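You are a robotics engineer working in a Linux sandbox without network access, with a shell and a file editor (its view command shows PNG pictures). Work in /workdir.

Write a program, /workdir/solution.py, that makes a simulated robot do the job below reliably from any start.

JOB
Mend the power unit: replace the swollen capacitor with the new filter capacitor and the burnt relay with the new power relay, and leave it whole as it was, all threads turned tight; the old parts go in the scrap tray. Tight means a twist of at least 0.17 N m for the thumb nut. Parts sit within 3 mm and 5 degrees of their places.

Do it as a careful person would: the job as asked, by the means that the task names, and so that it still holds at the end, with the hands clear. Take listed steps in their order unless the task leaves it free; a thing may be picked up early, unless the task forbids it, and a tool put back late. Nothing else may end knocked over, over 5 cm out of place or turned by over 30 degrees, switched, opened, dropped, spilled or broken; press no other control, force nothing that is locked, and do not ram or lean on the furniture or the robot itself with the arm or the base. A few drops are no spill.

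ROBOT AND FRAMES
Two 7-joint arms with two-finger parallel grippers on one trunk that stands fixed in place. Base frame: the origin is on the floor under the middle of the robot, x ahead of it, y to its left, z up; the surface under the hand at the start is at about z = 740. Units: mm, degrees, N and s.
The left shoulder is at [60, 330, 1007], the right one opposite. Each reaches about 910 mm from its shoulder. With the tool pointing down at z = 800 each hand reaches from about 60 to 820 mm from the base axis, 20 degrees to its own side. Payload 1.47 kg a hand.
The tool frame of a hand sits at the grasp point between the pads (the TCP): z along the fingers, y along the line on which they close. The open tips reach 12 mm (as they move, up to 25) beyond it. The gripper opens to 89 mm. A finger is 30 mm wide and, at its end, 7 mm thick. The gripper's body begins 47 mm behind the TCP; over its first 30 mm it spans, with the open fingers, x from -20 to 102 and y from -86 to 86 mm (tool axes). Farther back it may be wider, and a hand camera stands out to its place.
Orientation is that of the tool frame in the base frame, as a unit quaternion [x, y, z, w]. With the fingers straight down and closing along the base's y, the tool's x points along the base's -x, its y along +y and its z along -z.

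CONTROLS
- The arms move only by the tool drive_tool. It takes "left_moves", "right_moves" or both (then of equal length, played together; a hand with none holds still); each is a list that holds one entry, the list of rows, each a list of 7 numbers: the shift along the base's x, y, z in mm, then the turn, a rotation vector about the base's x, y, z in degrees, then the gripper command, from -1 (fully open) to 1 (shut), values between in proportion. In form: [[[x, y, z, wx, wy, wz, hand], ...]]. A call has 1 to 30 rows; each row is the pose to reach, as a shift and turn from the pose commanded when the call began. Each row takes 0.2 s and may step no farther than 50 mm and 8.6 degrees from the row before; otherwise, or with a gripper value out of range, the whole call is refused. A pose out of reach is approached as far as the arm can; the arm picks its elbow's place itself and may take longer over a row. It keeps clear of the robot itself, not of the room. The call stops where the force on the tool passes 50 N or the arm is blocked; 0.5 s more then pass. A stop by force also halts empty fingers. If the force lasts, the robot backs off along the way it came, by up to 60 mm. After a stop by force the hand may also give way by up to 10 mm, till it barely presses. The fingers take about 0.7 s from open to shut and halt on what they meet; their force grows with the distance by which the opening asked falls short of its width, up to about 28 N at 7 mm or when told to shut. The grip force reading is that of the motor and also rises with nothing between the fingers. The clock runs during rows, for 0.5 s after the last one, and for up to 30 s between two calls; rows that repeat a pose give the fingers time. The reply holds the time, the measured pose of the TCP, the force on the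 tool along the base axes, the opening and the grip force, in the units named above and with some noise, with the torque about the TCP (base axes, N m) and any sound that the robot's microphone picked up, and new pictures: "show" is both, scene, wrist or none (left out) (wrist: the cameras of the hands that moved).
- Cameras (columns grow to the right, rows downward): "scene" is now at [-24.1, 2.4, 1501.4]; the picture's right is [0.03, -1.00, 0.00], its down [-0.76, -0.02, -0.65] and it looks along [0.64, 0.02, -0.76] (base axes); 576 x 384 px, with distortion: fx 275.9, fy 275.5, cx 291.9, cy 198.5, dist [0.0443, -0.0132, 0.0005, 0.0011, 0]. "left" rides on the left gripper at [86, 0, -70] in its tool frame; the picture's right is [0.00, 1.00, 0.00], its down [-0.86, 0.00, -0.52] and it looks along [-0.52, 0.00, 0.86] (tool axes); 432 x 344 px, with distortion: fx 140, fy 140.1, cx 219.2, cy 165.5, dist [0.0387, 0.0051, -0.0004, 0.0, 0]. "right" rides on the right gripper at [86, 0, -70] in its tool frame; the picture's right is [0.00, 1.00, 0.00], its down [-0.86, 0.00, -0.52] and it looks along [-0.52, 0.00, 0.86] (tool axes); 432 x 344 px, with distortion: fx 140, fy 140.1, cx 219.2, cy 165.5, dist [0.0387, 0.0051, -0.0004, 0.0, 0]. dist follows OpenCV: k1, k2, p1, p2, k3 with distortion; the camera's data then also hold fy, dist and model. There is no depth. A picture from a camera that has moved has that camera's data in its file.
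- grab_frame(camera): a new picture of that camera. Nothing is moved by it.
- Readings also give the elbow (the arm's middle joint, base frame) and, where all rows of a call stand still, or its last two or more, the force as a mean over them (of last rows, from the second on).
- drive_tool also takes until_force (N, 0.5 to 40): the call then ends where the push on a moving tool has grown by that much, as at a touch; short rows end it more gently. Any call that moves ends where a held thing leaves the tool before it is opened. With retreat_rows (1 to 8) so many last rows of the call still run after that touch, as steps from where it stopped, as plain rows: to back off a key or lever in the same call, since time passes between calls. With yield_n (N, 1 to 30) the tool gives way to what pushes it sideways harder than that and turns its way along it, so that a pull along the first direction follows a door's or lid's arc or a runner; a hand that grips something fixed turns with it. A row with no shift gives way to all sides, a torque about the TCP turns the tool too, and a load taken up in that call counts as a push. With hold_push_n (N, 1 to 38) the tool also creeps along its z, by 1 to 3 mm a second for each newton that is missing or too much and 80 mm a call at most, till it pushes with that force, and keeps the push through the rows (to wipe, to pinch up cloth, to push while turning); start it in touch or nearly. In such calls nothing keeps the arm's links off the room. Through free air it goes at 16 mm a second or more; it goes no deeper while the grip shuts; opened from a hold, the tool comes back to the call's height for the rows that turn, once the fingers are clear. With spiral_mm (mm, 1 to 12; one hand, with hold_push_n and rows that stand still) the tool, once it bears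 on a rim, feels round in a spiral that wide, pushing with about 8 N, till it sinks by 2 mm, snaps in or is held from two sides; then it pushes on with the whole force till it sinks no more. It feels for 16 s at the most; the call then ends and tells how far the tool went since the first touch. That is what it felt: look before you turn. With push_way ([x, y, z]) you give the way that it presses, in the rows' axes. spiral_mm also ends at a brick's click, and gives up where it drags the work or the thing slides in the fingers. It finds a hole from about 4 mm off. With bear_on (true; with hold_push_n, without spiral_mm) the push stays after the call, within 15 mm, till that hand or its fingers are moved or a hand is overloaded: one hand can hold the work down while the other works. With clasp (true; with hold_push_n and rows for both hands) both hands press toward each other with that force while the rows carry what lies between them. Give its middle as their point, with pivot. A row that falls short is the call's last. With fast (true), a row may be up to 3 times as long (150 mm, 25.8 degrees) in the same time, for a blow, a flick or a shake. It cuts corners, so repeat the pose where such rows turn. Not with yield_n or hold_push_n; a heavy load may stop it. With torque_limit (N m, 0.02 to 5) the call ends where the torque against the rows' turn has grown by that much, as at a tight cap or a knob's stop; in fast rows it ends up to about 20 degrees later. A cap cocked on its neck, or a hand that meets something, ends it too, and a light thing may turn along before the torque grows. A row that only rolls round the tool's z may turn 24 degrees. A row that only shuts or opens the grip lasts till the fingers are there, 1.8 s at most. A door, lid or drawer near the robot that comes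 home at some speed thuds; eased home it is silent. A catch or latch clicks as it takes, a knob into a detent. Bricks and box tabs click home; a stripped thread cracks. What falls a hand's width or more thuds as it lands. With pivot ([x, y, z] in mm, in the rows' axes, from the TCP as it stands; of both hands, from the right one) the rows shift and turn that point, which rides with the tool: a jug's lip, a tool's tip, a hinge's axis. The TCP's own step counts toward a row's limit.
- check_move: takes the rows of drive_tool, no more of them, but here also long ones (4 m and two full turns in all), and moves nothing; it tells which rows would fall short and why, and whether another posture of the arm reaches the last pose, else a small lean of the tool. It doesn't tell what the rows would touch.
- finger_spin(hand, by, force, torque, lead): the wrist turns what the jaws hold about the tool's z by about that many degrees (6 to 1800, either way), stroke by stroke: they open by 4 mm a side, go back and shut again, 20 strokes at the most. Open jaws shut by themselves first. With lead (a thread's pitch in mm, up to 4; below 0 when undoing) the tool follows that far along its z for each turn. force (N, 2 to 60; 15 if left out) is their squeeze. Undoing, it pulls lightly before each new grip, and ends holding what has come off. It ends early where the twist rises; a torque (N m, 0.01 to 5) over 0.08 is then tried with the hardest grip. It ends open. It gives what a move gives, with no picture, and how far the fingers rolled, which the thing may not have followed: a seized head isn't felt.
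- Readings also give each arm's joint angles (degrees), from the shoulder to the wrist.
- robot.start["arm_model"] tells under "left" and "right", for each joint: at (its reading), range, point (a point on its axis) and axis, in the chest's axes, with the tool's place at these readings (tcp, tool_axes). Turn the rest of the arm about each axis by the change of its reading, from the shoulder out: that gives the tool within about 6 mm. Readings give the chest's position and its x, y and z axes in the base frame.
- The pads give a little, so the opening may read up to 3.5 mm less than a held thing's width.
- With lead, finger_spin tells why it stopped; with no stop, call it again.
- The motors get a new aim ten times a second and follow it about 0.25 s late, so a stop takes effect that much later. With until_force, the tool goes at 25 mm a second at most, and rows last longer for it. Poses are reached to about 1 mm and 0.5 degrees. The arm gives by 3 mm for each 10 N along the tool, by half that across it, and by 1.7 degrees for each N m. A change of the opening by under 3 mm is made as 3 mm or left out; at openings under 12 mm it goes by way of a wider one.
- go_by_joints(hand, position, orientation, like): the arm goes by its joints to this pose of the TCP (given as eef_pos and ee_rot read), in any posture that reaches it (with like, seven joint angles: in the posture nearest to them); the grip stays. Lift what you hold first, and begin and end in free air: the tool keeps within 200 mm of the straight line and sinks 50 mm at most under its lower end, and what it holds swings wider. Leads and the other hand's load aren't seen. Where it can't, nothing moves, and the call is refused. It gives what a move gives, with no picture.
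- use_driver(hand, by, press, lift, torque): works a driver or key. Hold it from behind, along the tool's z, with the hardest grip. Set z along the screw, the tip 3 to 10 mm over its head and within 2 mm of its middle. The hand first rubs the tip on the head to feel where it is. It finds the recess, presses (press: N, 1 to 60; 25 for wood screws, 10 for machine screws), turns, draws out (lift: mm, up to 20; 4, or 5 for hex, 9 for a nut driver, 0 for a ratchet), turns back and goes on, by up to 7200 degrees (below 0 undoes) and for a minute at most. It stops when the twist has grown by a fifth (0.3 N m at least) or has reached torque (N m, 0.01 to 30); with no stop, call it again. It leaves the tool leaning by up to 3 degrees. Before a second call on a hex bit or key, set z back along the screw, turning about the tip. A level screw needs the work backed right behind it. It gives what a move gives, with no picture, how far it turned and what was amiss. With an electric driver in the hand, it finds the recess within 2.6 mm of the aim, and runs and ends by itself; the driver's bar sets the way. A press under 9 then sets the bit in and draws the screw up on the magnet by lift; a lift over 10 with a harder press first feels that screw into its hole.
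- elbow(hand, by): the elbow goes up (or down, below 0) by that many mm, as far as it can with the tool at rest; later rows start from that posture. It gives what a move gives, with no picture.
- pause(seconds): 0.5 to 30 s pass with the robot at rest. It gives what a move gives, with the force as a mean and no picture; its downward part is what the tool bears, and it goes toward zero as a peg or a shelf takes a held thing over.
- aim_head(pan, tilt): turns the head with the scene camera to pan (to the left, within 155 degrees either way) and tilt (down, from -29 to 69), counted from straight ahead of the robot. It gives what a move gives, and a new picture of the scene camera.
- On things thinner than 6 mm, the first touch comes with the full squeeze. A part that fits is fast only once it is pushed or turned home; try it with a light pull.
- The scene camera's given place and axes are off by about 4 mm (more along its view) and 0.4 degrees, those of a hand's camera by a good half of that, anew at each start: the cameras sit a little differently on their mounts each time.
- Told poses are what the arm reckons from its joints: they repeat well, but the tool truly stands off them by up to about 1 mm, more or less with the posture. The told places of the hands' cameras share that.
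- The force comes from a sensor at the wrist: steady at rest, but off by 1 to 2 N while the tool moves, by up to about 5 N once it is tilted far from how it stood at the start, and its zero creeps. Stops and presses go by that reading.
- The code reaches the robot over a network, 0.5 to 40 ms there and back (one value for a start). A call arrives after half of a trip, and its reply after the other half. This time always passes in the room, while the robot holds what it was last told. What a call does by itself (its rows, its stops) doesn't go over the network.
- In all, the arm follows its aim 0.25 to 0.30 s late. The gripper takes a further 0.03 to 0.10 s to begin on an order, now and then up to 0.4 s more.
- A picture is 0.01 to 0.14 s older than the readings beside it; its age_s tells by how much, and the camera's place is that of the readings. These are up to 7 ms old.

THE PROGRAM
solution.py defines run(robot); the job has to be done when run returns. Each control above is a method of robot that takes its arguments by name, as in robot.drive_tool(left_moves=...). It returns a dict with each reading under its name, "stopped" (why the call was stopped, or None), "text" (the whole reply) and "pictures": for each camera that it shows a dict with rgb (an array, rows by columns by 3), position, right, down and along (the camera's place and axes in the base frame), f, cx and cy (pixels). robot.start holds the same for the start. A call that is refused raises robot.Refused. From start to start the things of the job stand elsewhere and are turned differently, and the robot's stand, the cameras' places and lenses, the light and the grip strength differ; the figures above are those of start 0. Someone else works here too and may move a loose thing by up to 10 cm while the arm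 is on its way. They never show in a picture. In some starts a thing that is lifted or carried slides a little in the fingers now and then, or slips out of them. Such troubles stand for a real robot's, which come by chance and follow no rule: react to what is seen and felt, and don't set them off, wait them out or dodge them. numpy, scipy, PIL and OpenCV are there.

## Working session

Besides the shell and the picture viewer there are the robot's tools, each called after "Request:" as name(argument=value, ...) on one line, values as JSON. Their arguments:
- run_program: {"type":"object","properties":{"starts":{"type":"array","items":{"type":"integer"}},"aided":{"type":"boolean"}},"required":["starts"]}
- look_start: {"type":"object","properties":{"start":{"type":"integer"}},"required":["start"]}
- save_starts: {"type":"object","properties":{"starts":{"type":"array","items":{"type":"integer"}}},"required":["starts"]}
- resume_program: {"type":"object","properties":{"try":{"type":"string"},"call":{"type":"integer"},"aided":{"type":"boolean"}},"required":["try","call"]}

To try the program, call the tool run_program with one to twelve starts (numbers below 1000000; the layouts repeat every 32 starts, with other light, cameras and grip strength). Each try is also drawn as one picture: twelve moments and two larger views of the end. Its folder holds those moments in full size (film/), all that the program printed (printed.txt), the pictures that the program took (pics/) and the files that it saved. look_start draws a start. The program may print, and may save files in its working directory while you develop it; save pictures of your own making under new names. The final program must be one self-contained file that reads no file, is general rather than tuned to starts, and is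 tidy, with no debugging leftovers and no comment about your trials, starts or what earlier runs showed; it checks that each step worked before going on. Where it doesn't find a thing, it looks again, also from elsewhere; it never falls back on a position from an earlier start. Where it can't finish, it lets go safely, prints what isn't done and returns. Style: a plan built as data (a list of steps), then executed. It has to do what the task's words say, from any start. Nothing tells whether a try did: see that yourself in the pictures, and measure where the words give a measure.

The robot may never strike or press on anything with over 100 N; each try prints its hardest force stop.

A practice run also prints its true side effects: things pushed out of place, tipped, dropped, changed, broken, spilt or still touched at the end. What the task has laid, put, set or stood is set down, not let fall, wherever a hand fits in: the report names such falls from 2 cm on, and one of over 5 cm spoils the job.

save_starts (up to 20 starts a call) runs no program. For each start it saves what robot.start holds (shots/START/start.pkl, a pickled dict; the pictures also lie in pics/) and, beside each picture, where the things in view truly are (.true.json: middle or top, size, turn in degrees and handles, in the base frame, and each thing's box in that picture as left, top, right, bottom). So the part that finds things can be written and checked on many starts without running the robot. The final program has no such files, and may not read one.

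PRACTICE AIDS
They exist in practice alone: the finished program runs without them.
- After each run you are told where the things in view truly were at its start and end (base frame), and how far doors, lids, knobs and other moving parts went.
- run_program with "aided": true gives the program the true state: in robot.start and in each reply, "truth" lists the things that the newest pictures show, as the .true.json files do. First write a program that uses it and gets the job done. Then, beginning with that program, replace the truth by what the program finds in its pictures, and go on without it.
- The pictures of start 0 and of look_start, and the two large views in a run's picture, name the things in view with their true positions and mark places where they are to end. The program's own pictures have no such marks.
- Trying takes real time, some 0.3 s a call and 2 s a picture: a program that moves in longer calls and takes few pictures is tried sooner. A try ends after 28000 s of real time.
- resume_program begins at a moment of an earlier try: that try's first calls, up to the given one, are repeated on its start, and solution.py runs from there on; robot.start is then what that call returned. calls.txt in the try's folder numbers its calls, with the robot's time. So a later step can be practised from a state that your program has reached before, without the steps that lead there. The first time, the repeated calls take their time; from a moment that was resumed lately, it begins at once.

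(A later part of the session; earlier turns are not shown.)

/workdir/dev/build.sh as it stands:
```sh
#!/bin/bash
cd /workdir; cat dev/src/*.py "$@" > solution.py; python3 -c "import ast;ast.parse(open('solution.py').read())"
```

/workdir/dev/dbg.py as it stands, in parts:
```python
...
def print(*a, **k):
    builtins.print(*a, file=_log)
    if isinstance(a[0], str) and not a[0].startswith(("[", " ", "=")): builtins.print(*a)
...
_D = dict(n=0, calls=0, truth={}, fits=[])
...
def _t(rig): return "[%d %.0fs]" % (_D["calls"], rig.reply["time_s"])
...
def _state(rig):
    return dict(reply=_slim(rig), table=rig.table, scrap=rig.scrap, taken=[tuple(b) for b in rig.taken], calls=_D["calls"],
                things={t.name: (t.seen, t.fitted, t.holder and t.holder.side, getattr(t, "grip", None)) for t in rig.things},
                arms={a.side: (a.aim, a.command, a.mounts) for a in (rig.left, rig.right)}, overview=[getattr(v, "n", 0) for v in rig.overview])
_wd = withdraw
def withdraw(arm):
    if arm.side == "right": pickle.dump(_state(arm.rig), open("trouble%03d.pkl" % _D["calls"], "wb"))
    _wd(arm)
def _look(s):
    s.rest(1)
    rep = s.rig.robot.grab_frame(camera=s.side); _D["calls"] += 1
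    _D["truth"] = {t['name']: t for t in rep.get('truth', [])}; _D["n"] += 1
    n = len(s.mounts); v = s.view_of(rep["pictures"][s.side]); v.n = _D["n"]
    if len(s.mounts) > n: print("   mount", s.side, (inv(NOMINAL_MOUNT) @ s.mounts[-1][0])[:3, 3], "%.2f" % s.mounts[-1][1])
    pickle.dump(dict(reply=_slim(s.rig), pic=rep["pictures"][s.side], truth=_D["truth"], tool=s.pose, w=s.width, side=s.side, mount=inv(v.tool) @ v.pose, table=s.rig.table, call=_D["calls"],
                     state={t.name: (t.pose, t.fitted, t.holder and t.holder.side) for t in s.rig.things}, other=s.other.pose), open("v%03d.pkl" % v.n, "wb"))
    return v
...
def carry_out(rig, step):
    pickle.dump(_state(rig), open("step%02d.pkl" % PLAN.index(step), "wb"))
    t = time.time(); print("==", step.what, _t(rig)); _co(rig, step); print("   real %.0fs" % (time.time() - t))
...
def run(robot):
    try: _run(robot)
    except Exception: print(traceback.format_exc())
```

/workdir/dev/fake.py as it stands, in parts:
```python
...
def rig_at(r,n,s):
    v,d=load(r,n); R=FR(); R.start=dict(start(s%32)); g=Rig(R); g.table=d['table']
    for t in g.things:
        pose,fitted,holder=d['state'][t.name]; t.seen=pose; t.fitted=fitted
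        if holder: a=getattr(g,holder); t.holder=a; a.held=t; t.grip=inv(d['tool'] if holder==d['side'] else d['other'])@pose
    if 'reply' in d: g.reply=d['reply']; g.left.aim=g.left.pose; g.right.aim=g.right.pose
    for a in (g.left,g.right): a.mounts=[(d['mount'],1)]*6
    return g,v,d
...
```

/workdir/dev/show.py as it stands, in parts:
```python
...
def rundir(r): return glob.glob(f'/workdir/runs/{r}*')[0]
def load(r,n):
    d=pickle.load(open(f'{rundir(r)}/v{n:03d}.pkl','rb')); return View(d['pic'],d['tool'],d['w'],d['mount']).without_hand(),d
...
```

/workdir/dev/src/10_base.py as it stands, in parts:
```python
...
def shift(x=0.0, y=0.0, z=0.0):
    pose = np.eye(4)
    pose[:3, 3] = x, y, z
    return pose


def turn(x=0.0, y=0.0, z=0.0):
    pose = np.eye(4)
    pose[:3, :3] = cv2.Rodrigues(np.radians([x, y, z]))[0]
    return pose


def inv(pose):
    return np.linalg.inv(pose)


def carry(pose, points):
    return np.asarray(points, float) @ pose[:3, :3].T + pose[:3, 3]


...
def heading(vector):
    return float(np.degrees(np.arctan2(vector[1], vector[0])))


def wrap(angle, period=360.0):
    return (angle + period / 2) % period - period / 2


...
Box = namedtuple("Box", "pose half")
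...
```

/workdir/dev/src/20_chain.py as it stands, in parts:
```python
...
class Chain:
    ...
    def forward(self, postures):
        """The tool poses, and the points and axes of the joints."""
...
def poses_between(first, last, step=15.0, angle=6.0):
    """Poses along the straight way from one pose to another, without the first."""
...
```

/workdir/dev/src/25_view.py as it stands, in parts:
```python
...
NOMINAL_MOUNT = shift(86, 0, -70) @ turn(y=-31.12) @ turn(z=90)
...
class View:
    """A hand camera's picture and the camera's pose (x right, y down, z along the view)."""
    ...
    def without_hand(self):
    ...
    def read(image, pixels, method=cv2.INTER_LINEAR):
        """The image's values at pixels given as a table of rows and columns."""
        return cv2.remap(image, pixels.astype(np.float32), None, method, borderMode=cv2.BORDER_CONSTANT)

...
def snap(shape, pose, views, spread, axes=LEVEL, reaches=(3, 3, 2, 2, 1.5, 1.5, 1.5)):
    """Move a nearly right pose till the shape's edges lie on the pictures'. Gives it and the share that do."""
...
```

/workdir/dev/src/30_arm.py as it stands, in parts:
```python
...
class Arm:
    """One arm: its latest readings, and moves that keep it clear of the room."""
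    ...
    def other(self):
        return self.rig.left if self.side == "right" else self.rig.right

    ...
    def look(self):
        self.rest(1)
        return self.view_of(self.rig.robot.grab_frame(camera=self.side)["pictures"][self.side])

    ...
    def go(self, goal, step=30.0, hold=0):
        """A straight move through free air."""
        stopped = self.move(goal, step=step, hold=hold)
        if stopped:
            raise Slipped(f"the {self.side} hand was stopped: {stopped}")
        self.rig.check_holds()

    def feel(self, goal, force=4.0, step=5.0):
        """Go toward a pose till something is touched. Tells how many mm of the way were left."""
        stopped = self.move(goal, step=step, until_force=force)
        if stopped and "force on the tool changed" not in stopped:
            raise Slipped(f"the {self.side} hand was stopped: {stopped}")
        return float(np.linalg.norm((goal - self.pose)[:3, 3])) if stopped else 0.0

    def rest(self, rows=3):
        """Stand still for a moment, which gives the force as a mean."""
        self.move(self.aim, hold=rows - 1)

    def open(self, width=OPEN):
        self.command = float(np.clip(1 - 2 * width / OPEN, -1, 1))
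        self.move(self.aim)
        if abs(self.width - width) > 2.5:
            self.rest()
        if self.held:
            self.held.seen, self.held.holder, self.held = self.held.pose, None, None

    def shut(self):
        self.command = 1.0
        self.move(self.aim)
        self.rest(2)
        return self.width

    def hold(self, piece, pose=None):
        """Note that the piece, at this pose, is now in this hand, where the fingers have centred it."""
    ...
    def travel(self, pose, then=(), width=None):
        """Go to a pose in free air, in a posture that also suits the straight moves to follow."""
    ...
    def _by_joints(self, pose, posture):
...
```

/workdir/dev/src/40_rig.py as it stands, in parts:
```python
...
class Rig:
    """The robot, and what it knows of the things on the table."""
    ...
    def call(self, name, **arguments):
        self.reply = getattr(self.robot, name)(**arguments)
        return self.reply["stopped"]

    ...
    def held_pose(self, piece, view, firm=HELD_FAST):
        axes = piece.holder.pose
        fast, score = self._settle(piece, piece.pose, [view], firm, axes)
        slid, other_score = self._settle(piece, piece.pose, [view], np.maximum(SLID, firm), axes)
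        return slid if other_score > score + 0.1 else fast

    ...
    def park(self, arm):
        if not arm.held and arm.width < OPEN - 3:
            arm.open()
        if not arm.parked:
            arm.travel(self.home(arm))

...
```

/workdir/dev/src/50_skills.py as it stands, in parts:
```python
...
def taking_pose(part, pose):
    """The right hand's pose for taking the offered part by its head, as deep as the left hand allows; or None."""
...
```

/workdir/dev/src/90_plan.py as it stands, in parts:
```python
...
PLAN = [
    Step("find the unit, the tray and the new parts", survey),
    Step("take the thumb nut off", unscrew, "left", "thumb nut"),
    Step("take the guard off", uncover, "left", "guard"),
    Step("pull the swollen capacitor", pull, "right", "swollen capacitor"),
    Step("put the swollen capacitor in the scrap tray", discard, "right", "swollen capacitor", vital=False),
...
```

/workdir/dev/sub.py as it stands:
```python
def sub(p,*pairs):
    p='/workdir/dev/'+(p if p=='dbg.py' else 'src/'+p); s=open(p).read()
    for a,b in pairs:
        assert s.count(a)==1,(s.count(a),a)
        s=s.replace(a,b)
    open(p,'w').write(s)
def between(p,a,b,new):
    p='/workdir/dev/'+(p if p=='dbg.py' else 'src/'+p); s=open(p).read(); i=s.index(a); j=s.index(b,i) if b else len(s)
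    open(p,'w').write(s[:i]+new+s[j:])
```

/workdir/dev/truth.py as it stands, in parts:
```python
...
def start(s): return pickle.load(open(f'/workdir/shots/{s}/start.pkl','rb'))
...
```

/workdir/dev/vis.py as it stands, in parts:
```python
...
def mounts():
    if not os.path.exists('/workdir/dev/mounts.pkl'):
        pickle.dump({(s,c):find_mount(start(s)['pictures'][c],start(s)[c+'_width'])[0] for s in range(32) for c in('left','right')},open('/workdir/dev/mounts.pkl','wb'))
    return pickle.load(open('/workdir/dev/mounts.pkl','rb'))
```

View /workdir/v/m.png

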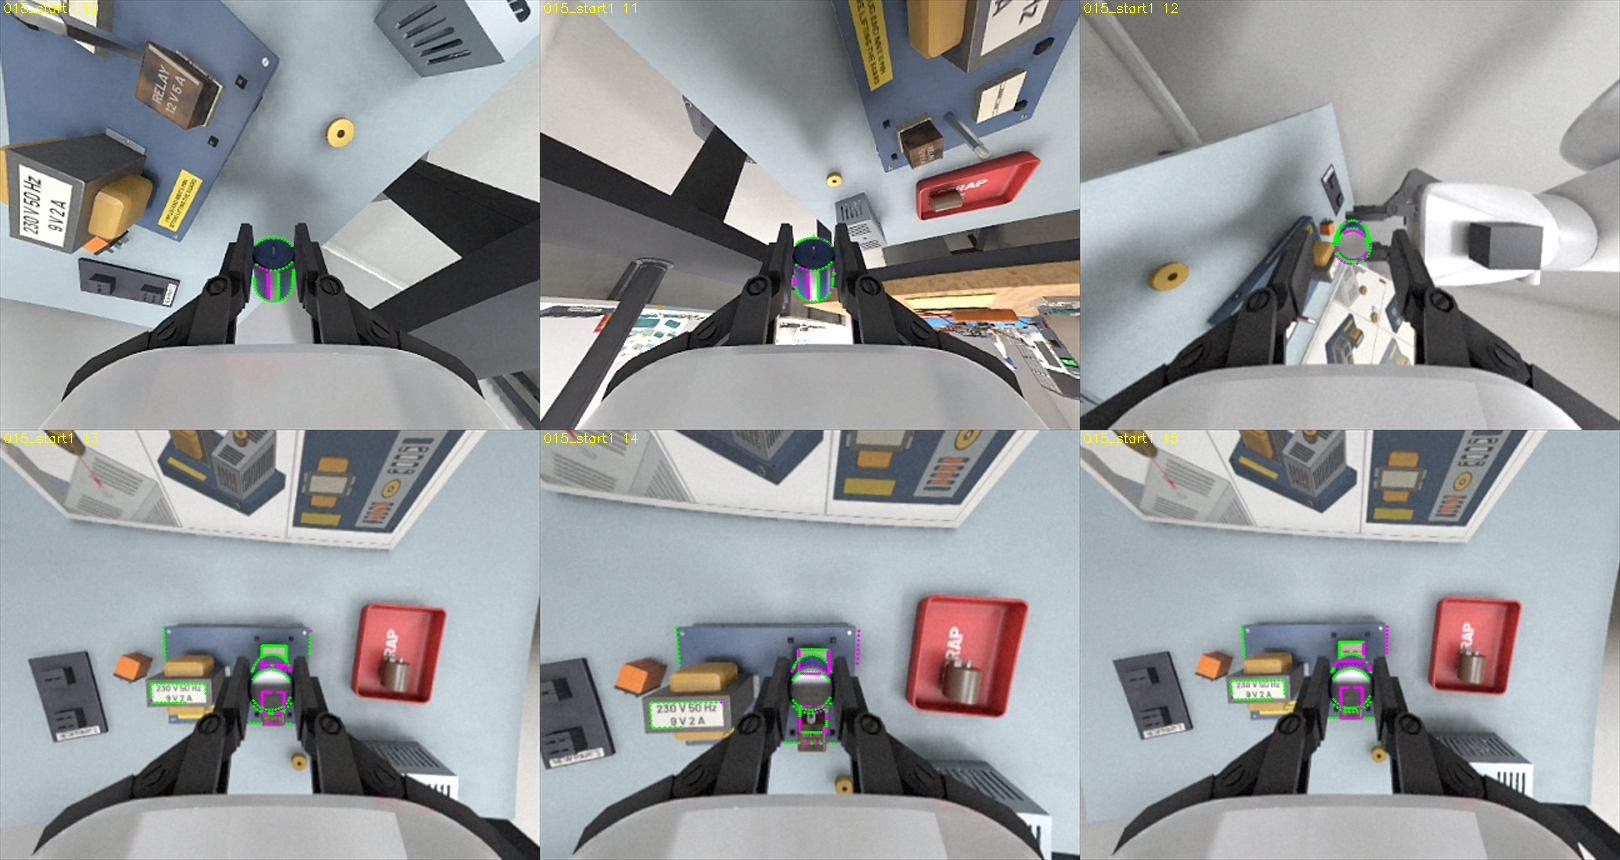

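```bash
cd /workdir/dev; python3 show.py 015_start1 10:70:218:215 11:70:218:215 12:70:218:195 13:90:218:195 14:90:218:200 5:120:218:190 21:90:218:195 22:90:218:200; echo
```

```text
(no output)
```

View /workdir/v/m.png

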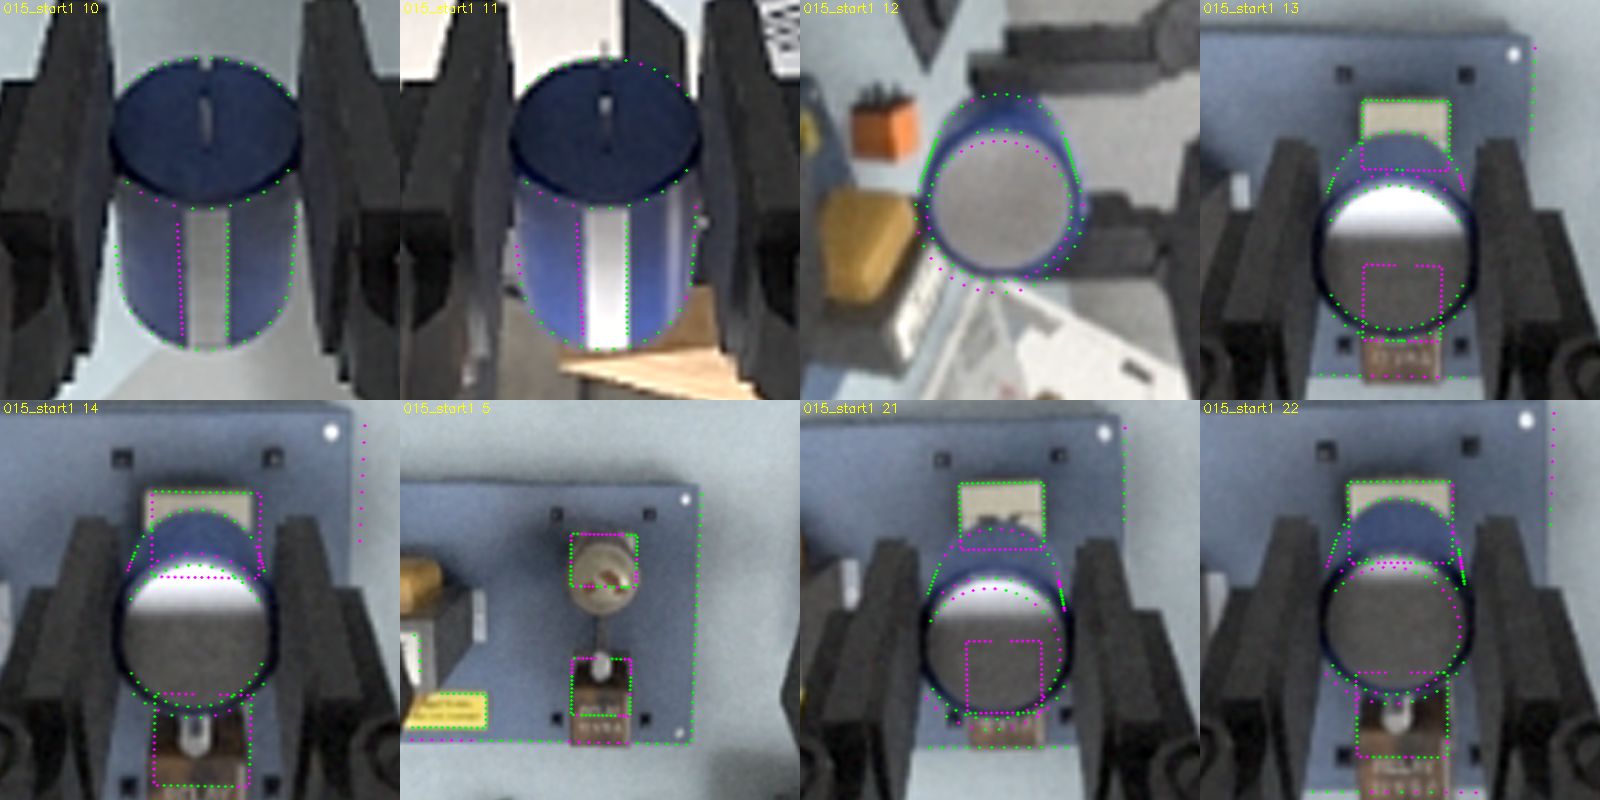

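```bash
cd /workdir/dev; sed -n '108,140p' ../runs/015_start1/calls.txt | cut -c1-170; python3 -c "
from show import *
for n in (9,10,11,12,13):
    v,d=load('015_start1',n); a=[t for t in d['reply'].get('truth',[]) if 'filter' in t['name']]
    print(n,d['call'],a,d['truth'].get('filter capacitor'))
M=mounts(); A=np.array([(inv(NOMINAL_MOUNT)@m)[:3,3] for m in M.values()]); print(A.mean(0),A.std(0))
print(start(1).keys())
"
```

```text
108 329.5 s grab_frame
109 333.6 s drive_tool
110 334.8 s drive_tool
111 335.6 s drive_tool
112 335.7 s grab_frame
113 338.6 s go_by_joints
114 341.3 s go_by_joints
115 343.9 s go_by_joints
116 344.7 s drive_tool
117 344.8 s grab_frame
118 345.7 s drive_tool
119 347.5 s drive_tool
120 348.7 s drive_tool
121 349.7 s drive_tool
122 350.7 s drive_tool
123 351.7 s drive_tool
124 352.9 s drive_tool
125 354.3 s go_by_joints
126 355.6 s go_by_joints
127 356.8 s go_by_joints
128 358.0 s go_by_joints
129 359.2 s go_by_joints
130 361.2 s go_by_joints
131 362.7 s go_by_joints
132 363.8 s drive_tool
133 364.8 s drive_tool
134 368.2 s drive_tool
135 369.0 s drive_tool
136 369.1 s grab_frame
137 370.6 s drive_tool
138 371.4 s drive_tool
139 371.5 s grab_frame
140 372.9 s drive_tool
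9 101 [{'name': 'filter capacitor', 'centre': [530.0, 141.0, 755.0], 'size': [30.0, 30.0, 44.0], 'yaw': -57.0, 'tilt': 90, 'foot_top_z': [740.0, 770.0]}] {'name': 'filter capacitor', 'centre': [530.0, 141.0, 755.0], 'size': [30.0, 30.0, 44.0], 'yaw': -57.0, 'tilt': 90, 'foot_top_z': [740.0, 770.0]}
10 108 [{'name': 'filter capacitor', 'centre': [530.0, 141.0, 825.0], 'size': [30.0, 30.0, 44.0], 'yaw': -160.0, 'tilt': 90, 'foot_top_z': [810.0, 840.0]}] {'name': 'filter capacitor', 'centre': [530.0, 141.0, 825.0], 'size': [30.0, 30.0, 44.0], 'yaw': -160.0, 'tilt': 90, 'foot_top_z': [810.0, 840.0]}
11 112 [{'name': 'filter capacitor', 'centre': [529.0, 113.0, 899.0], 'size': [30.0, 30.0, 44.0], 'yaw': 57.0, 'tilt': 68, 'foot_top_z': [877.0, 922.0]}] {'name': 'filter capacitor', 'centre': [529.0, 113.0, 899.0], 'size': [30.0, 30.0, 44.0], 'yaw': 57.0, 'tilt': 68, 'foot_top_z': [877.0, 922.0]}
12 117 [{'name': 'filter capacitor', 'centre': [529.0, 113.0, 899.0], 'size': [30.0, 30.0, 44.0], 'yaw': 57.0, 'tilt': 68, 'foot_top_z': [877.0, 922.0]}] {'name': 'filter capacitor', 'centre': [529.0, 113.0, 899.0], 'size': [30.0, 30.0, 44.0], 'yaw': 57.0, 'tilt': 68, 'foot_top_z': [877.0, 922.0]}
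13 136 [{'name': 'filter capacitor', 'centre': [698.0, 81.0, 872.0], 'size': [30.0, 30.0, 44.0], 'yaw': -99.0, 'tilt': 1, 'foot_top_z': [850.0, 895.0]}] {'name': 'filter capacitor', 'centre': [698.0, 81.0, 872.0], 'size': [30.0, 30.0, 44.0], 'yaw': -99.0, 'tilt': 1, 'foot_top_z': [850.0, 895.0]}
[ 0.13 -0.02  0.05] [1.22 1.36 3.02]
dict_keys(['stopped', 'text', 'time_s', 'left_eef_pos', 'left_ee_rot', 'left_force', 'left_ft_torque', 'left_width', 'left_gripper_force', 'left_joint angles', 'left_elbow', 'right_eef_pos', 'right_ee_rot', 'right_force', 'right_ft_torque', 'right_width', 'right_gripper_force', 'right_joint angles', 'right_elbow', 'chest position', 'chest axes', 'head pan, tilt', 'pictures', 'arm_model'])
```

```bash
cd /workdir/dev; python3 - <<'E'
from sub import *
sub('dbg.py',
('''overview=[getattr(v, "n", 0) for v in rig.overview])''','''overview=[getattr(v, "raw", None) for v in rig.overview], n=_D["n"], start=_D["start"])'''),
('''v.n = _D["n"]\n''','''v.n = _D["n"]; v.raw = (rep["pictures"][s.side], v.tool, v.width, inv(v.tool) @ v.pose)\n'''),
('''other=s.other.pose), open(''','''other=s.other.pose, full=dict(_state(s.rig), overview=None)), open('''),
('''    try: _run(robot)
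''','''    _D["start"] = {k: v for k, v in robot.start.items() if k != "pictures"}
    try: _run(robot)
'''))
E
cat > resume.py <<'E'

def resumed(robot, path):
    st = pickle.load(open("/workdir/runs/" + path, "rb"))
    if "full" in st: st = st["full"]
    _D.update(start=st["start"], calls=st["calls"], n=st["n"])
    class Stub: start = st["start"]
    g = Rig(Stub); g.robot, g.reply = robot, st["reply"]
    g.table = st['table']; g.scrap = st['scrap']; g.taken = [Box(*b) for b in st['taken']]
    for t in g.things:
        t.seen, t.fitted, h, t.grip = st['things'][t.name]
        if h: t.holder = getattr(g, h); t.holder.held = t
    for a in (g.left, g.right): a.aim, a.command, a.mounts = st['arms'][a.side]
    for raw in st["overview"] or []:
        v = View(*raw).without_hand(); v.raw = raw; g.overview.append(v)
    return g
def truth(rig, name, what=""):
    t = [t for t in rig.reply.get("truth", []) if t["name"] == name]
    print("   T", _t(rig), what, t and (t[0]["centre"], t[0]["yaw"], t[0]["tilt"]), "L", rig.left.force, rig.left.width, "R", rig.right.force, rig.right.width)
def go_on(robot, path, first, last=None):
    g = resumed(robot, path)
    global Rig
    PLAN_ALL = list(PLAN)
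    for step in PLAN_ALL[first:last]:
        try: carry_out(g, step)
        except Failed as trouble:
            print(f"Can't {step.what}: {trouble}."); break
E
python3 - <<'E'
import sys; sys.path.insert(0,'/workdir/dev')
from fake import *
R='015_start1'
def raw(n):
    d=load(R,n)[1]; return (d['pic'],d['tool'],d['w'],d['mount'])
for k in (3,4,5):
    st=pickle.load(open(f'{rundir(R)}/step{k:02d}.pkl','rb'))
    st['overview']=[raw(n) for n in st['overview']]; st['n']=30; st['start']={k:v for k,v in start(1).items() if k!='pictures'}
    pickle.dump(st,open(f'{rundir(R)}/s{k:02d}.pkl','wb'))
d=load(R,12)[1]; st['reply']=d['reply']; st['calls']=117
for name,(pose,fitted,h) in d['state'].items():
    st['things'][name]=(pose,fitted,h,inv(d['other'])@pose if h else None)
st['arms']['left']=(d['other'],1.0,st['arms']['left'][2]); st['arms']['right']=(d['tool'],1-2*52/89,st['arms']['right'][2])
pickle.dump(st,open(f'{rundir(R)}/s117.pkl','wb'))
E
cat > x1.py <<'E'
def _run(robot):
    rig = resumed(robot, "015_start1/s117.pkl"); left, right = rig.left, rig.right; part = rig.pieces["filter capacitor"]; N = part.name
    view = right.look(); truth(rig, N, "ready")
    pose = rig.held_pose(part, view, (1, 1, 1, 0.3, 0.5, 0.3)); tool = taking_pose(part, pose)
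    print("   tool in part", (inv(pose) @ tool)[:3, 3], "left in part", (inv(pose) @ left.pose)[:3, 3])
    right.go(shift(*26 * pose[:3, 2]) @ tool); right.feel(tool); right.rest(); truth(rig, N, "at"); right.look(); left.look()
    right.shut(); truth(rig, N, "shut"); right.look(); left.look()
    left.open(part.width + 22); truth(rig, N, "left open"); left.look()
    right.hold(part, pose)
    left.go(left.aim @ shift(z=-50)); truth(rig, N, "left back"); right.look(); left.look()
    left.go(left.aim @ shift(x=30)); left.look()
    rig.park(left); truth(rig, N, "parked")
    bj = Arm._by_joints
    def b2(s, pose, posture):
        print("   bj from", s.joints, "to", posture, pose[:3, 3]); bj(s, pose, posture); truth(rig, N, "want %.1f" % (heading(part.pose[:3, 0]) - 90))
    Arm._by_joints = b2
    tool = lambda h: part.place @ shift(z=h) @ inv(part.grip)
    for _ in range(2):
        try: right.travel(tool(80), [tool(0)]); break
        except Slipped as e: print("  ", e); withdraw(right)
    truth(rig, N, "want %.1f" % (heading(part.pose[:3, 0]) - 90)); right.look()
    for d in ((-30, 0, 0), (-30, 0, -15), (-15, 0, -15), (0, -90, 0)):
        right.go(shift(*d) @ tool(80)); right.look()
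E
./build.sh dev/dbg.py dev/resume.py dev/x1.py
```

```text
(no output)
```

Request:
resume_program(try="015_start1", call=117, aided=true)

```text
start 1: the program ran to its end; ended at 383 s after 50 calls; force stops 0; side effects: psu capacitor is still touched; picture: runs/016_start1/film.png
truly, at the start (base frame, mm): vented guard middle [665.0, 82.0, 795.0], turned -90.0 degrees; filter capacitor middle [530.0, 141.0, 755.0], turned -57.0 degrees; power relay middle [673.0, 276.0, 753.0], turned 155.0 degrees; thumb nut middle [665.0, 82.0, 829.0], turned -90.0 degrees; psu scrap top [690.0, -87.0, 744.0], turned -6.0 degrees; power unit middle [665.0, 130.0, 785.0], turned -90.0 degrees; spares holder middle [631.0, 371.0, 747.0], turned -82.0 degrees; scrap tray middle [690.0, -87.0, 751.0], turned -6.0 degrees
truly, at the end (base frame, mm): vented guard middle [525.0, -76.0, 768.0], turned 180.0 degrees; filter capacitor middle [699.0, -9.0, 880.0], turned -100.0 degrees; power relay middle [673.0, 276.0, 753.0], turned 155.0 degrees; thumb nut middle [525.0, 45.0, 746.0], turned 85.0 degrees; swollen capacitor middle [666.0, -85.0, 759.0], turned -95.0 degrees; burnt relay middle [632.0, 81.0, 788.0], turned -91.0 degrees; psu scrap top [690.0, -87.0, 744.0], turned -6.0 degrees; scrap tray middle [690.0, -87.0, 751.0], turned -6.0 degrees; power unit middle [663.0, 129.0, 785.0], turned -91.0 degrees; leaflet middle [945.0, 121.0, 873.0], turned -95.0 degrees; spares holder middle [631.0, 371.0, 747.0], turned -82.0 degrees; used memory chip middle [907.0, -395.0, 856.0], turned -90.0 degrees
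```

```bash
cd /workdir; cut -c1-220 runs/016_start1/log.txt; cd dev; python3 show.py 016_start1 32 33 34 35 36 37 38 39 40
```

```text
   T [119 346s] ready ([529.0, 113.0, 899.0], 57.0, 68) L [-0.   0.3 -0.4] 30.0 R [ 0.1  0.2 -0. ] 52.1
[119 346s] v31 held filter capacitor moved [ 6.5  1.9 -0.6] [-0.1 -1.8 -0.4] [0.88, 0.99] ERR [6.8 1.2 0.7] yaw 3.7 (tilt 68)
   tool in part [-3.  0. 42.] left in part [  1.3 -18.5   0.1]
   T [122 350s] at ([529.0, 113.0, 899.0], 57.0, 68) L [-0.1  0.3 -0.3] 30.0 R [-0.3 -0.1  0.2] 52.1
[128 353s] shut right 30.0 grip 27.9 [-0.7 -0.3  0.2]
   T [128 353s] shut ([529.0, 113.0, 899.0], 57.0, 68) L [ 0.4  0.5 -0.4] 30.0 R [-0.7 -0.3  0.2] 30.0
   T [133 356s] left open ([529.0, 113.0, 899.0], 57.0, 68) L [0.1 0.4 0. ] 52.4 R [-0.3  0.   0.1] 30.0
   T [136 358s] left back ([529.0, 113.0, 899.0], 57.0, 68) L [ 0.   0.4 -0.2] 52.4 R [-0.1  0.2  0.2] 30.0
   T [149 368s] parked ([529.0, 112.0, 899.0], 57.0, 68) L [ 0.1 -0.1  0.2] 88.8 R [-0.4 -0.3  0.1] 30.0
   bj from [ 31.3  24.8  -4.1 114.6 101.1  56.9 143.8] to [ 33.8  27.5  -5.   98.3  74.4  56.3 117.3] [544.  119.2 947. ]
   T [150 370s] want -266.7 ([546.0, 140.0, 939.0], 154.0, 76) L [0.  0.1 0.1] 88.8 R [-0.1  0.  -0.3] 30.0
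   bj from [ 34.5  27.6  -6.   98.2  74.6  56.6 117.3] to [36.3 30.2 -6.  81.9 47.6 55.6 90.8] [586.  125.4 995. ]
   T [151 372s] want -166.6 ([585.0, 143.0, 983.0], -178.0, 67) L [0.2 0.  0.1] 88.8 R [-0.3 -0.3 -0.1] 29.7
   bj from [37.8 30.3 -8.  81.8 48.4 56.2 90.7] to [38.1 39.4 -5.6 72.9 15.9 52.5 68.7] [633.   96.4 928. ]
   T [152 373s] want -123.0 ([632.0, 106.0, 909.0], -141.0, 36) L [ 0.3 -0.1  0.1] 88.8 R [-0.1 -0.2 -0.4] 29.7
   bj from [38.2 39.3 -5.6 73.1 15.6 52.4 68.9] to [ 38.4  48.5  -3.2  64.  -16.7  48.8  46.7] [693.5  80.9 900.3]
   T [153 375s] want -90.9 ([699.0, 81.0, 879.0], -100.0, 2) L [0.  0.  0.1] 88.8 R [-0.1  0.2  0.1] 29.7
   T [153 375s] want -90.9 ([699.0, 81.0, 879.0], -100.0, 2) L [0.  0.  0.1] 88.8 R [-0.1  0.2  0.1] 29.7
```

View /workdir/v/m.png

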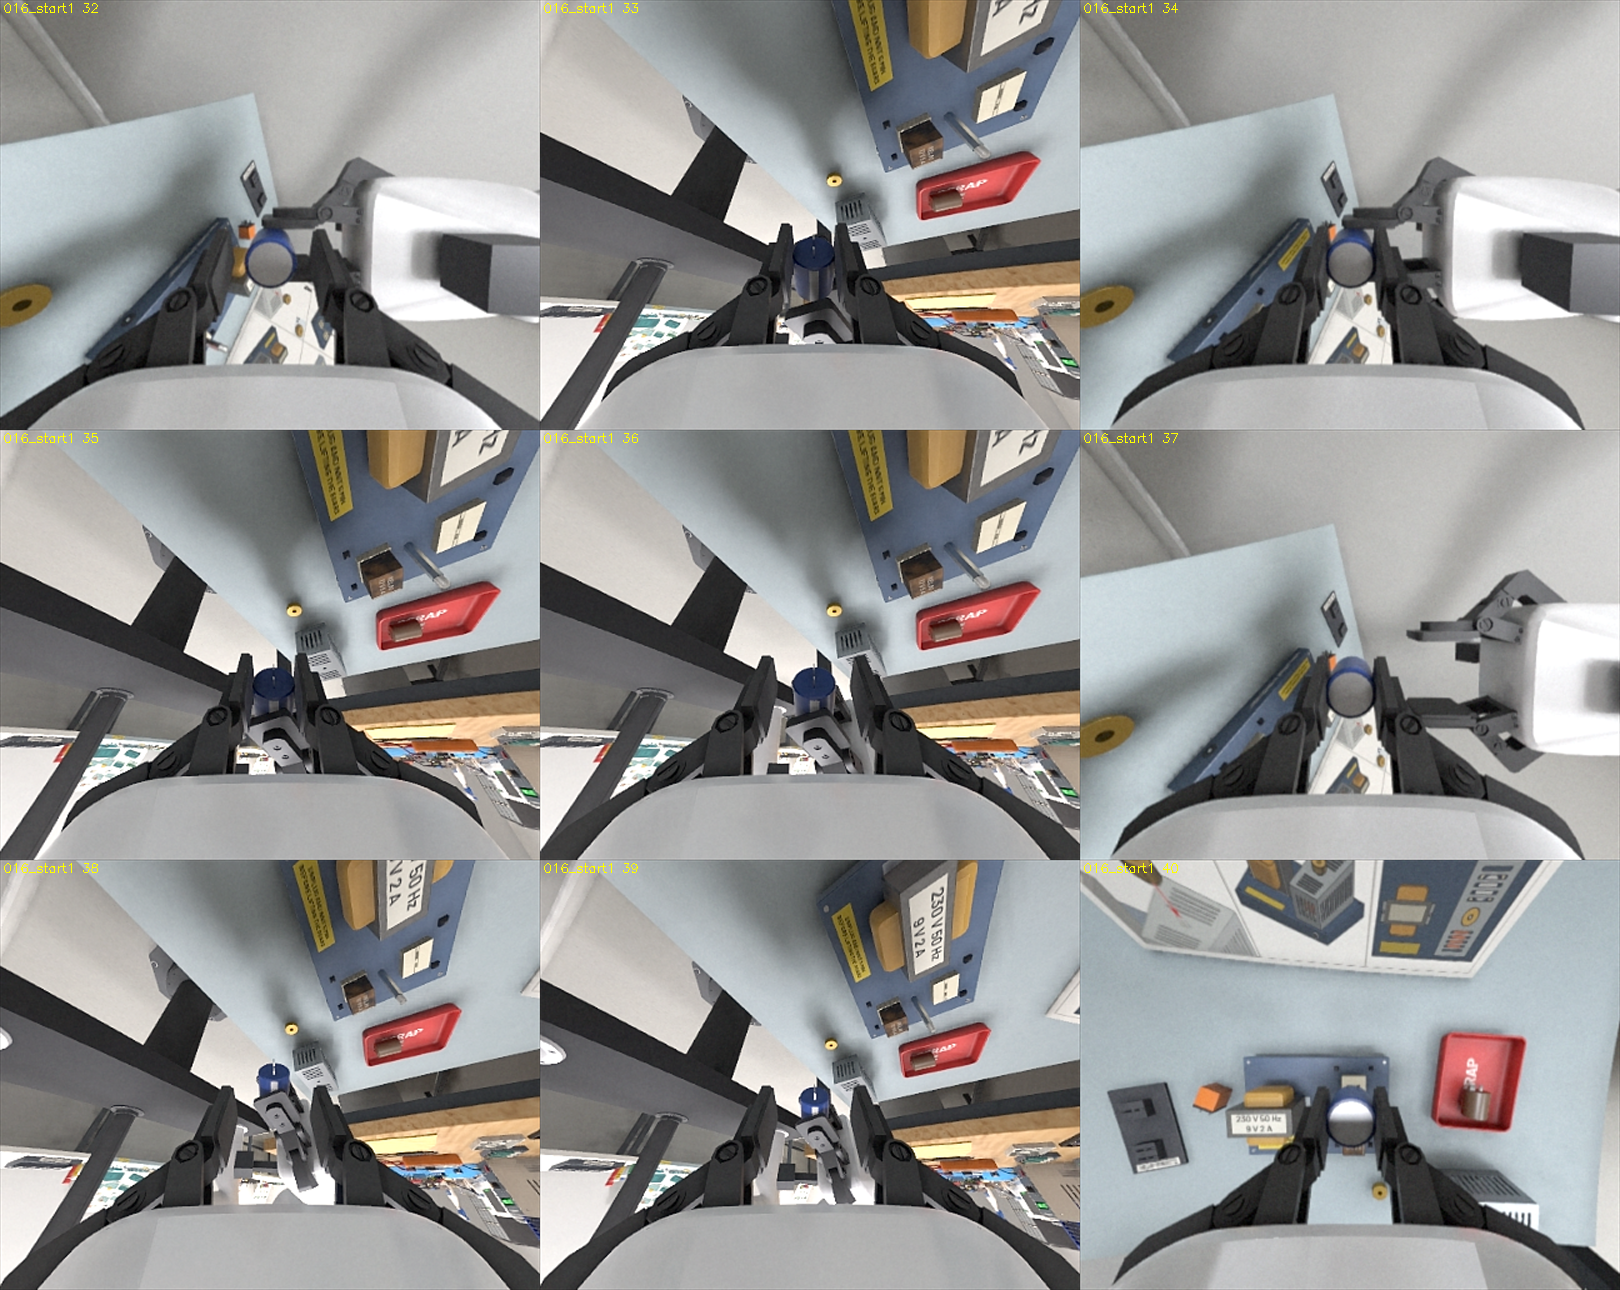

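```bash
cd /workdir/dev; python3 - <<'E'
from fake import *
for r,ns in (('015_start1',range(5,23)),('016_start1',range(31,45))):
  for n in ns:
    v,d=load(r,n); rp=d['reply']; print(r[:3],n,rp['left_width'],rp['right_width'],rp['right_gripper_force'],[(k,t['yaw'],t['tilt']) for k,t in d['truth'].items() if 'capac' in k])
d=load('016_start1',40)[1]; grip=d['full']['things']['filter capacitor'][3]
g,_,_=rig_at('016_start1',40,1)
for q,yaw,tilt,c in (([31.3,24.8,-4.1,114.6,101.1,56.9,143.8],57,68,(529,112,899)),([34.5,27.6,-6,98.2,74.6,56.6,117.3],154,76,(546,140,939)),([37.8,30.3,-8,81.8,48.4,56.2,90.7],-178,67,(585,143,983)),([38.2,39.3,-5.6,73.1,15.6,52.4,68.9],-141,36,(632,106,909)),([38.4,48.5,-3.2,64,-16.7,48.8,46.7],-100,2,(699,81,879))):
    P=g.right.chain.forward(q)[0][0]@grip
    rs=np.arange(-40,40,.1); h=np.array([heading(-(P@turn(z=r))[:3,1]) for r in rs]); k=np.abs(wrap(h-yaw)).argmin()
    print('roll %.1f'%rs[k],'tilt %.1f'%np.degrees(np.arccos(P[2,2])),tilt,(c-carry(P,(0,0,12)))@P[:3,:3],'g in part',P[2,:3])
E
sed -n '140,156p' ../runs/016_start1/calls.txt
```

```text
015 5 88.8 88.8 0.0 [('filter capacitor', -57.0, 90), ('swollen capacitor', -90.0, 0)]
015 6 88.8 30.0 28.1 [('filter capacitor', -57.0, 90), ('swollen capacitor', -89.0, 25)]
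015 7 88.8 88.8 0.0 [('filter capacitor', -57.0, 90), ('swollen capacitor', -95.0, 90)]
015 8 88.8 88.8 0.1 [('filter capacitor', -57.0, 90), ('swollen capacitor', -95.0, 90)]
015 9 54.0 88.8 0.0 [('filter capacitor', -57.0, 90), ('swollen capacitor', -95.0, 90)]
015 10 30.0 88.8 0.1 [('filter capacitor', -160.0, 90), ('swollen capacitor', -95.0, 90)]
015 11 30.0 52.1 0.0 [('filter capacitor', 57.0, 68), ('swollen capacitor', -95.0, 90)]
015 12 30.0 52.1 0.1 [('filter capacitor', 57.0, 68), ('swollen capacitor', -95.0, 90)]
015 13 88.8 29.7 28.0 [('filter capacitor', -99.0, 1), ('swollen capacitor', -95.0, 90)]
015 14 88.8 29.7 27.9 [('filter capacitor', -100.0, 1), ('swollen capacitor', -95.0, 90)]
015 15 88.8 29.7 28.3 [('filter capacitor', -103.0, 2), ('swollen capacitor', -95.0, 90)]
015 16 88.8 29.7 27.5 [('filter capacitor', -103.0, 1), ('swollen capacitor', -95.0, 90)]
015 17 88.8 29.2 27.9 [('filter capacitor', -104.0, 0), ('swollen capacitor', -95.0, 90)]
015 18 88.8 29.2 28.1 [('filter capacitor', -103.0, 1), ('swollen capacitor', -95.0, 90)]
015 19 88.8 29.2 28.3 [('filter capacitor', -104.0, 1), ('swollen capacitor', -95.0, 90)]
015 20 88.8 29.2 28.1 [('filter capacitor', -104.0, 1), ('swollen capacitor', -95.0, 90)]
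015 21 88.8 29.2 27.8 [('filter capacitor', -105.0, 2), ('swollen capacitor', -95.0, 90)]
015 22 88.8 29.2 27.6 [('filter capacitor', -105.0, 2), ('swollen capacitor', -95.0, 90)]
016 31 30.0 52.1 0.1 [('filter capacitor', 57.0, 68)]
016 32 30.0 52.1 0.1 [('filter capacitor', 57.0, 68)]
016 33 30.0 52.1 0.0 [('filter capacitor', 57.0, 68), ('swollen capacitor', -95.0, 90)]
016 34 30.0 30.0 27.9 [('filter capacitor', 57.0, 68), ('swollen capacitor', -95.0, 90)]
016 35 30.0 30.0 28.0 [('filter capacitor', 57.0, 68), ('swollen capacitor', -95.0, 90)]
016 36 52.4 30.0 28.4 [('filter capacitor', 57.0, 68), ('swollen capacitor', -95.0, 90)]
016 37 52.4 30.0 27.6 [('filter capacitor', 57.0, 68), ('swollen capacitor', -95.0, 90)]
016 38 52.4 30.0 28.3 [('filter capacitor', 57.0, 68), ('swollen capacitor', -95.0, 90)]
016 39 52.4 30.0 27.9 [('filter capacitor', 57.0, 68), ('swollen capacitor', -95.0, 90)]
016 40 88.8 29.7 27.6 [('filter capacitor', -100.0, 2), ('swollen capacitor', -95.0, 90)]
016 41 88.8 29.7 27.8 [('filter capacitor', -100.0, 2), ('swollen capacitor', -95.0, 90)]
016 42 88.8 29.7 27.7 [('filter capacitor', -100.0, 2), ('swollen capacitor', -95.0, 90)]
016 43 88.8 29.7 27.6 [('filter capacitor', -100.0, 2), ('swollen capacitor', -95.0, 90)]
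016 44 88.8 29.7 27.7 [('filter capacitor', -100.0, 2), ('swollen capacitor', -95.0, 90)]
roll -0.5 tilt 67.9 68 [ 1.65 -0.21  7.18] g in part [ 0.01 -0.93  0.38]
roll 1.8 tilt 74.5 76 [ 0.21 -1.15  6.96] g in part [-0.71 -0.65  0.27]
roll -9.6 tilt 65.3 67 [0.6  0.68 8.38] g in part [-0.91  0.06  0.42]
roll -9.0 tilt 34.4 36 [0.98 0.77 8.69] g in part [-0.48  0.31  0.82]
roll -9.2 tilt 0.1 2 [2.47 0.12 7.76] g in part [-0. -0.  1.]
140 359.5 s grab_frame
141 360.4 s drive_tool
142 361.1 s drive_tool
143 361.2 s grab_frame
144 362.4 s drive_tool
145 363.7 s go_by_joints
146 364.9 s go_by_joints
147 366.1 s go_by_joints
148 367.3 s go_by_joints
149 368.5 s go_by_joints
150 370.4 s go_by_joints
151 371.9 s go_by_joints
152 373.4 s go_by_joints
153 374.8 s go_by_joints
154 375.6 s drive_tool
155 375.6 s grab_frame
156 376.6 s drive_tool
```

```bash
cd /workdir/dev; cat >> resume.py <<'E'
def roll_of(rig, part, what=""):
    t = [t for t in rig.reply.get("truth", []) if t["name"] == part.name]
    if not t: return print("   no truth", what)
    t = t[0]; P = part.pose; rs = np.arange(-40, 40, .2); h = np.array([heading(-(P @ turn(z=r))[:3, 1]) for r in rs]); k = np.abs(wrap(h - t["yaw"])).argmin()
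    print("   R", _t(rig), what, "roll %.1f" % rs[k], "tilt %.1f/%d" % (np.degrees(np.arccos(np.clip(P[2, 2], -1, 1))), t["tilt"]), (t["centre"] - carry(P, (0, 0, (part.length - part.pins) / 2))) @ P[:3, :3], "g", P[2, :3], "w", part.holder.width)
E
cat > x1.py <<'E'
def _run(robot):
    rig = resumed(robot, "015_start1/s117.pkl"); left, right = rig.left, rig.right; part = rig.pieces["filter capacitor"]; N = part.name
    view = right.look()
    pose = part.pose @ shift(y=0); pose, _ = snap(part.shape, pose, [view], (0.3, 1, 1, 0.3, 0.3, 0.3), left.pose); tool = taking_pose(part, pose)
    print("   tool in part", (inv(pose) @ tool)[:3, 3], "left in part", (inv(pose) @ left.pose)[:3, 3])
    right.go(shift(*26 * pose[:3, 2]) @ tool); right.feel(tool); right.shut(); left.open(part.width + 22); right.hold(part, pose)
    left.go(left.aim @ shift(z=-50)); right.look(); left.look(); roll_of(rig, part, "left back")
    rig.park(left); roll_of(rig, part, "parked")
    rig.call("pause", seconds=8); roll_of(rig, part, "paused")
    P0 = part.pose; T0 = right.aim
    for a in (-20, -40, -60, -80):
        right.go(P0 @ turn(z=a) @ inv(part.grip)); roll_of(rig, part, "rolled %d" % a)
    rig.call("pause", seconds=8); roll_of(rig, part, "paused")
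    tool = lambda h: part.place @ shift(z=h) @ inv(part.grip)
    for p in poses_between(right.aim, tool(100), 30, 15):
        right.go(p); roll_of(rig, part, "straight %s" % right.joints)
    right.look(); q = right.joints; T1 = right.aim
    for k in range(4):
        for T in (shift(-100, -50, 60) @ T1 @ turn(z=50) @ turn(y=-40), T1):
            try: right._by_joints(T, q)
            except Slipped as e: print("  ", e)
            roll_of(rig, part, "by joints")
    right.look()
    for k in range(3):
        for T in (shift(-100, -50, 60) @ T1, T1):
            right.go(T, 45); roll_of(rig, part, "shift")
    for d in ((-30, 0, 0), (-30, 0, -30), (-15, 0, -35), (0, -90, 0)):
        right.go(shift(*d) @ tool(100)); right.look()
E
./build.sh dev/dbg.py dev/resume.py dev/x1.py
```

```text
(no output)
```

Request:
resume_program(try="015_start1", call=117, aided=true)

```text
start 1: the program ran to its end; ended at 387 s after 27 calls; force stops 0; side effects: psu capacitor is still touched; picture: runs/017_start1/film.png
truly, at the start (base frame, mm): vented guard middle [665.0, 82.0, 795.0], turned -90.0 degrees; filter capacitor middle [530.0, 141.0, 755.0], turned -57.0 degrees; power relay middle [673.0, 276.0, 753.0], turned 155.0 degrees; thumb nut middle [665.0, 82.0, 829.0], turned -90.0 degrees; psu scrap top [690.0, -87.0, 744.0], turned -6.0 degrees; power unit middle [665.0, 130.0, 785.0], turned -90.0 degrees; spares holder middle [631.0, 371.0, 747.0], turned -82.0 degrees; scrap tray middle [690.0, -87.0, 751.0], turned -6.0 degrees
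truly, at the end (base frame, mm): vented guard middle [525.0, -76.0, 768.0], turned 180.0 degrees; filter capacitor middle [599.0, 102.0, 894.0], turned -48.0 degrees; power relay middle [673.0, 276.0, 753.0], turned 155.0 degrees; thumb nut middle [525.0, 45.0, 746.0], turned 85.0 degrees; swollen capacitor middle [666.0, -85.0, 759.0], turned -95.0 degrees; burnt relay middle [632.0, 81.0, 788.0], turned -91.0 degrees; psu scrap top [690.0, -87.0, 744.0], turned -6.0 degrees; power unit middle [663.0, 129.0, 785.0], turned -91.0 degrees; scrap tray middle [690.0, -87.0, 751.0], turned -6.0 degrees; spares holder middle [631.0, 371.0, 747.0], turned -82.0 degrees; leaflet middle [945.0, 121.0, 873.0], turned -95.0 degrees
Traceback (most recent call last):
  File "solution.py", line 1792, in run
    try: _run(robot)
         ~~~~^^^^^^^
  File "solution.py", line 1840, in _run
    right.go(p); roll_of(rig, part, "straight %s" % right.joints)
    ~~~~~~~~^^^
  File "solution.py", line 859, in go
    raise Slipped(f"the {self.side} hand was stopped: {stopped}")
<run_path>.Slipped: the right hand was stopped: out of reach
```

```bash
cd /workdir; cut -c1-220 runs/017_start1/log.txt
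```

```text
   tool in part [-3. -0. 42.] left in part [  0.1 -18.1  -6.9]
[123 350s] shut right 30.0 grip 27.4 [-0.1 -0.1  0.7]
   R [129 354s] left back roll -0.2 tilt 69.7/69 [ 0.  -0.9  0.3] g [ 0.  -0.9  0.3] w 30.0
   R [135 362s] parked roll -0.2 tilt 69.7/69 [-0.  -0.9 -0.2] g [ 0.  -0.9  0.3] w 30.0
   R [136 370s] paused roll -0.2 tilt 69.7/69 [ 0.  -0.9 -0.1] g [ 0.  -0.9  0.3] w 30.0
   R [137 371s] rolled -20 roll 0.2 tilt 69.6/69 [ 0.5 -1.2 -0.1] g [ 0.3 -0.9  0.3] w 30.0
   R [138 373s] rolled -40 roll 1.2 tilt 69.5/68 [ 0.9 -1.1 -0.2] g [ 0.6 -0.7  0.4] w 30.0
   R [139 374s] rolled -60 roll 2.2 tilt 69.5/68 [ 0.9 -0.3  0.6] g [ 0.8 -0.5  0.4] w 30.0
   R [140 375s] rolled -80 roll 1.8 tilt 69.4/68 [ 1.3 -0.8  0.2] g [ 0.9 -0.2  0.4] w 30.0
   R [141 384s] paused roll 1.4 tilt 69.4/68 [ 0.8 -0.1  0.8] g [ 0.9 -0.2  0.4] w 30.0
   R [142 385s] straight [ -2.8  29.1  38.4 125.1 152.6  50.  174.9] roll 0.8 tilt 60.6/59 [ 1.2 -0.1  1.1] g [ 0.9 -0.   0.5] w 30.0
   R [143 386s] straight [ -4.1  29.9  43.  117.5 168.1  33.4 169.8] roll 0.2 tilt 51.4/50 [ 1.2 -0.5  0.7] g [0.8 0.  0.6] w 30.0
[144 387s] drive_tool {'right hand out of reach, approached as far as the arm can': 'row 2 (row 2: joint 5, 7 at its end (1 is at the shoulder); short by 9.0 mm and 5.0 deg None z 911.1 w 30.0
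Traceback (most recent call last):
  File "solution.py", line 1792, in run
    try: _run(robot)
         ~~~~^^^^^^^
  File "solution.py", line 1840, in _run
    right.go(p); roll_of(rig, part, "straight %s" % right.joints)
    ~~~~~~~~^^^
  File "solution.py", line 859, in go
    raise Slipped(f"the {self.side} hand was stopped: {stopped}")
<run_path>.Slipped: the right hand was stopped: out of reach
```

```bash
cd /workdir/dev; python3 - <<'E'
s=open('x1.py').read()
a=s.index('    rig.call("pause", seconds=8); roll_of(rig, part, "paused")'); b=s.index('    right.look(); q = right.joints')
s=s[:a]+'''    tool = lambda h: part.place @ shift(z=h) @ inv(part.grip)
    Q = [[34.5,27.6,-6,98.2,74.6,56.6,117.3],[37.8,30.3,-8,81.8,48.4,56.2,90.7],[38.2,39.3,-5.6,73.1,15.6,52.4,68.9],[38.4,48.5,-3.2,64,-16.7,48.8,46.7]]
    for q in Q:
        for p in poses_between(right.aim, right.chain.forward(q)[0][0], 40, 20):
            right.go(p); roll_of(rig, part, "straight %s" % right.joints)
    right.look()
    for k in range(2):
        for q in Q[2::-1] + Q[1:]:
            try: right._by_joints(right.chain.forward(q)[0][0], np.array(q))
            except Slipped as e: print("  ", e)
            roll_of(rig, part, "by joints")
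    right.go(tool(100))
'''+s[b:].replace("range(4)","range(1)")
open('x1.py','w').write(s)
E
./build.sh dev/dbg.py dev/resume.py dev/x1.py
```

```text
(no output)
```

Request:
resume_program(try="015_start1", call=117, aided=true)

```text
start 1: the program ran to its end; ended at 419 s after 69 calls; force stops 0; side effects: psu capacitor is still touched; picture: runs/018_start1/film.png
truly, at the start (base frame, mm): vented guard middle [665.0, 82.0, 795.0], turned -90.0 degrees; filter capacitor middle [530.0, 141.0, 755.0], turned -57.0 degrees; power relay middle [673.0, 276.0, 753.0], turned 155.0 degrees; thumb nut middle [665.0, 82.0, 829.0], turned -90.0 degrees; psu scrap top [690.0, -87.0, 744.0], turned -6.0 degrees; power unit middle [665.0, 130.0, 785.0], turned -90.0 degrees; spares holder middle [631.0, 371.0, 747.0], turned -82.0 degrees; scrap tray middle [690.0, -87.0, 751.0], turned -6.0 degrees
truly, at the end (base frame, mm): vented guard middle [525.0, -76.0, 768.0], turned 180.0 degrees; filter capacitor middle [697.0, -9.0, 892.0], turned -100.0 degrees; power relay middle [673.0, 276.0, 753.0], turned 155.0 degrees; thumb nut middle [525.0, 45.0, 746.0], turned 85.0 degrees; swollen capacitor middle [666.0, -85.0, 759.0], turned -95.0 degrees; burnt relay middle [632.0, 81.0, 788.0], turned -91.0 degrees; psu scrap top [690.0, -87.0, 744.0], turned -6.0 degrees; scrap tray middle [690.0, -87.0, 751.0], turned -6.0 degrees; power unit middle [663.0, 129.0, 785.0], turned -91.0 degrees; leaflet middle [945.0, 121.0, 873.0], turned -95.0 degrees; spares holder middle [631.0, 371.0, 747.0], turned -82.0 degrees; used memory chip middle [907.0, -395.0, 856.0], turned -90.0 degrees
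```

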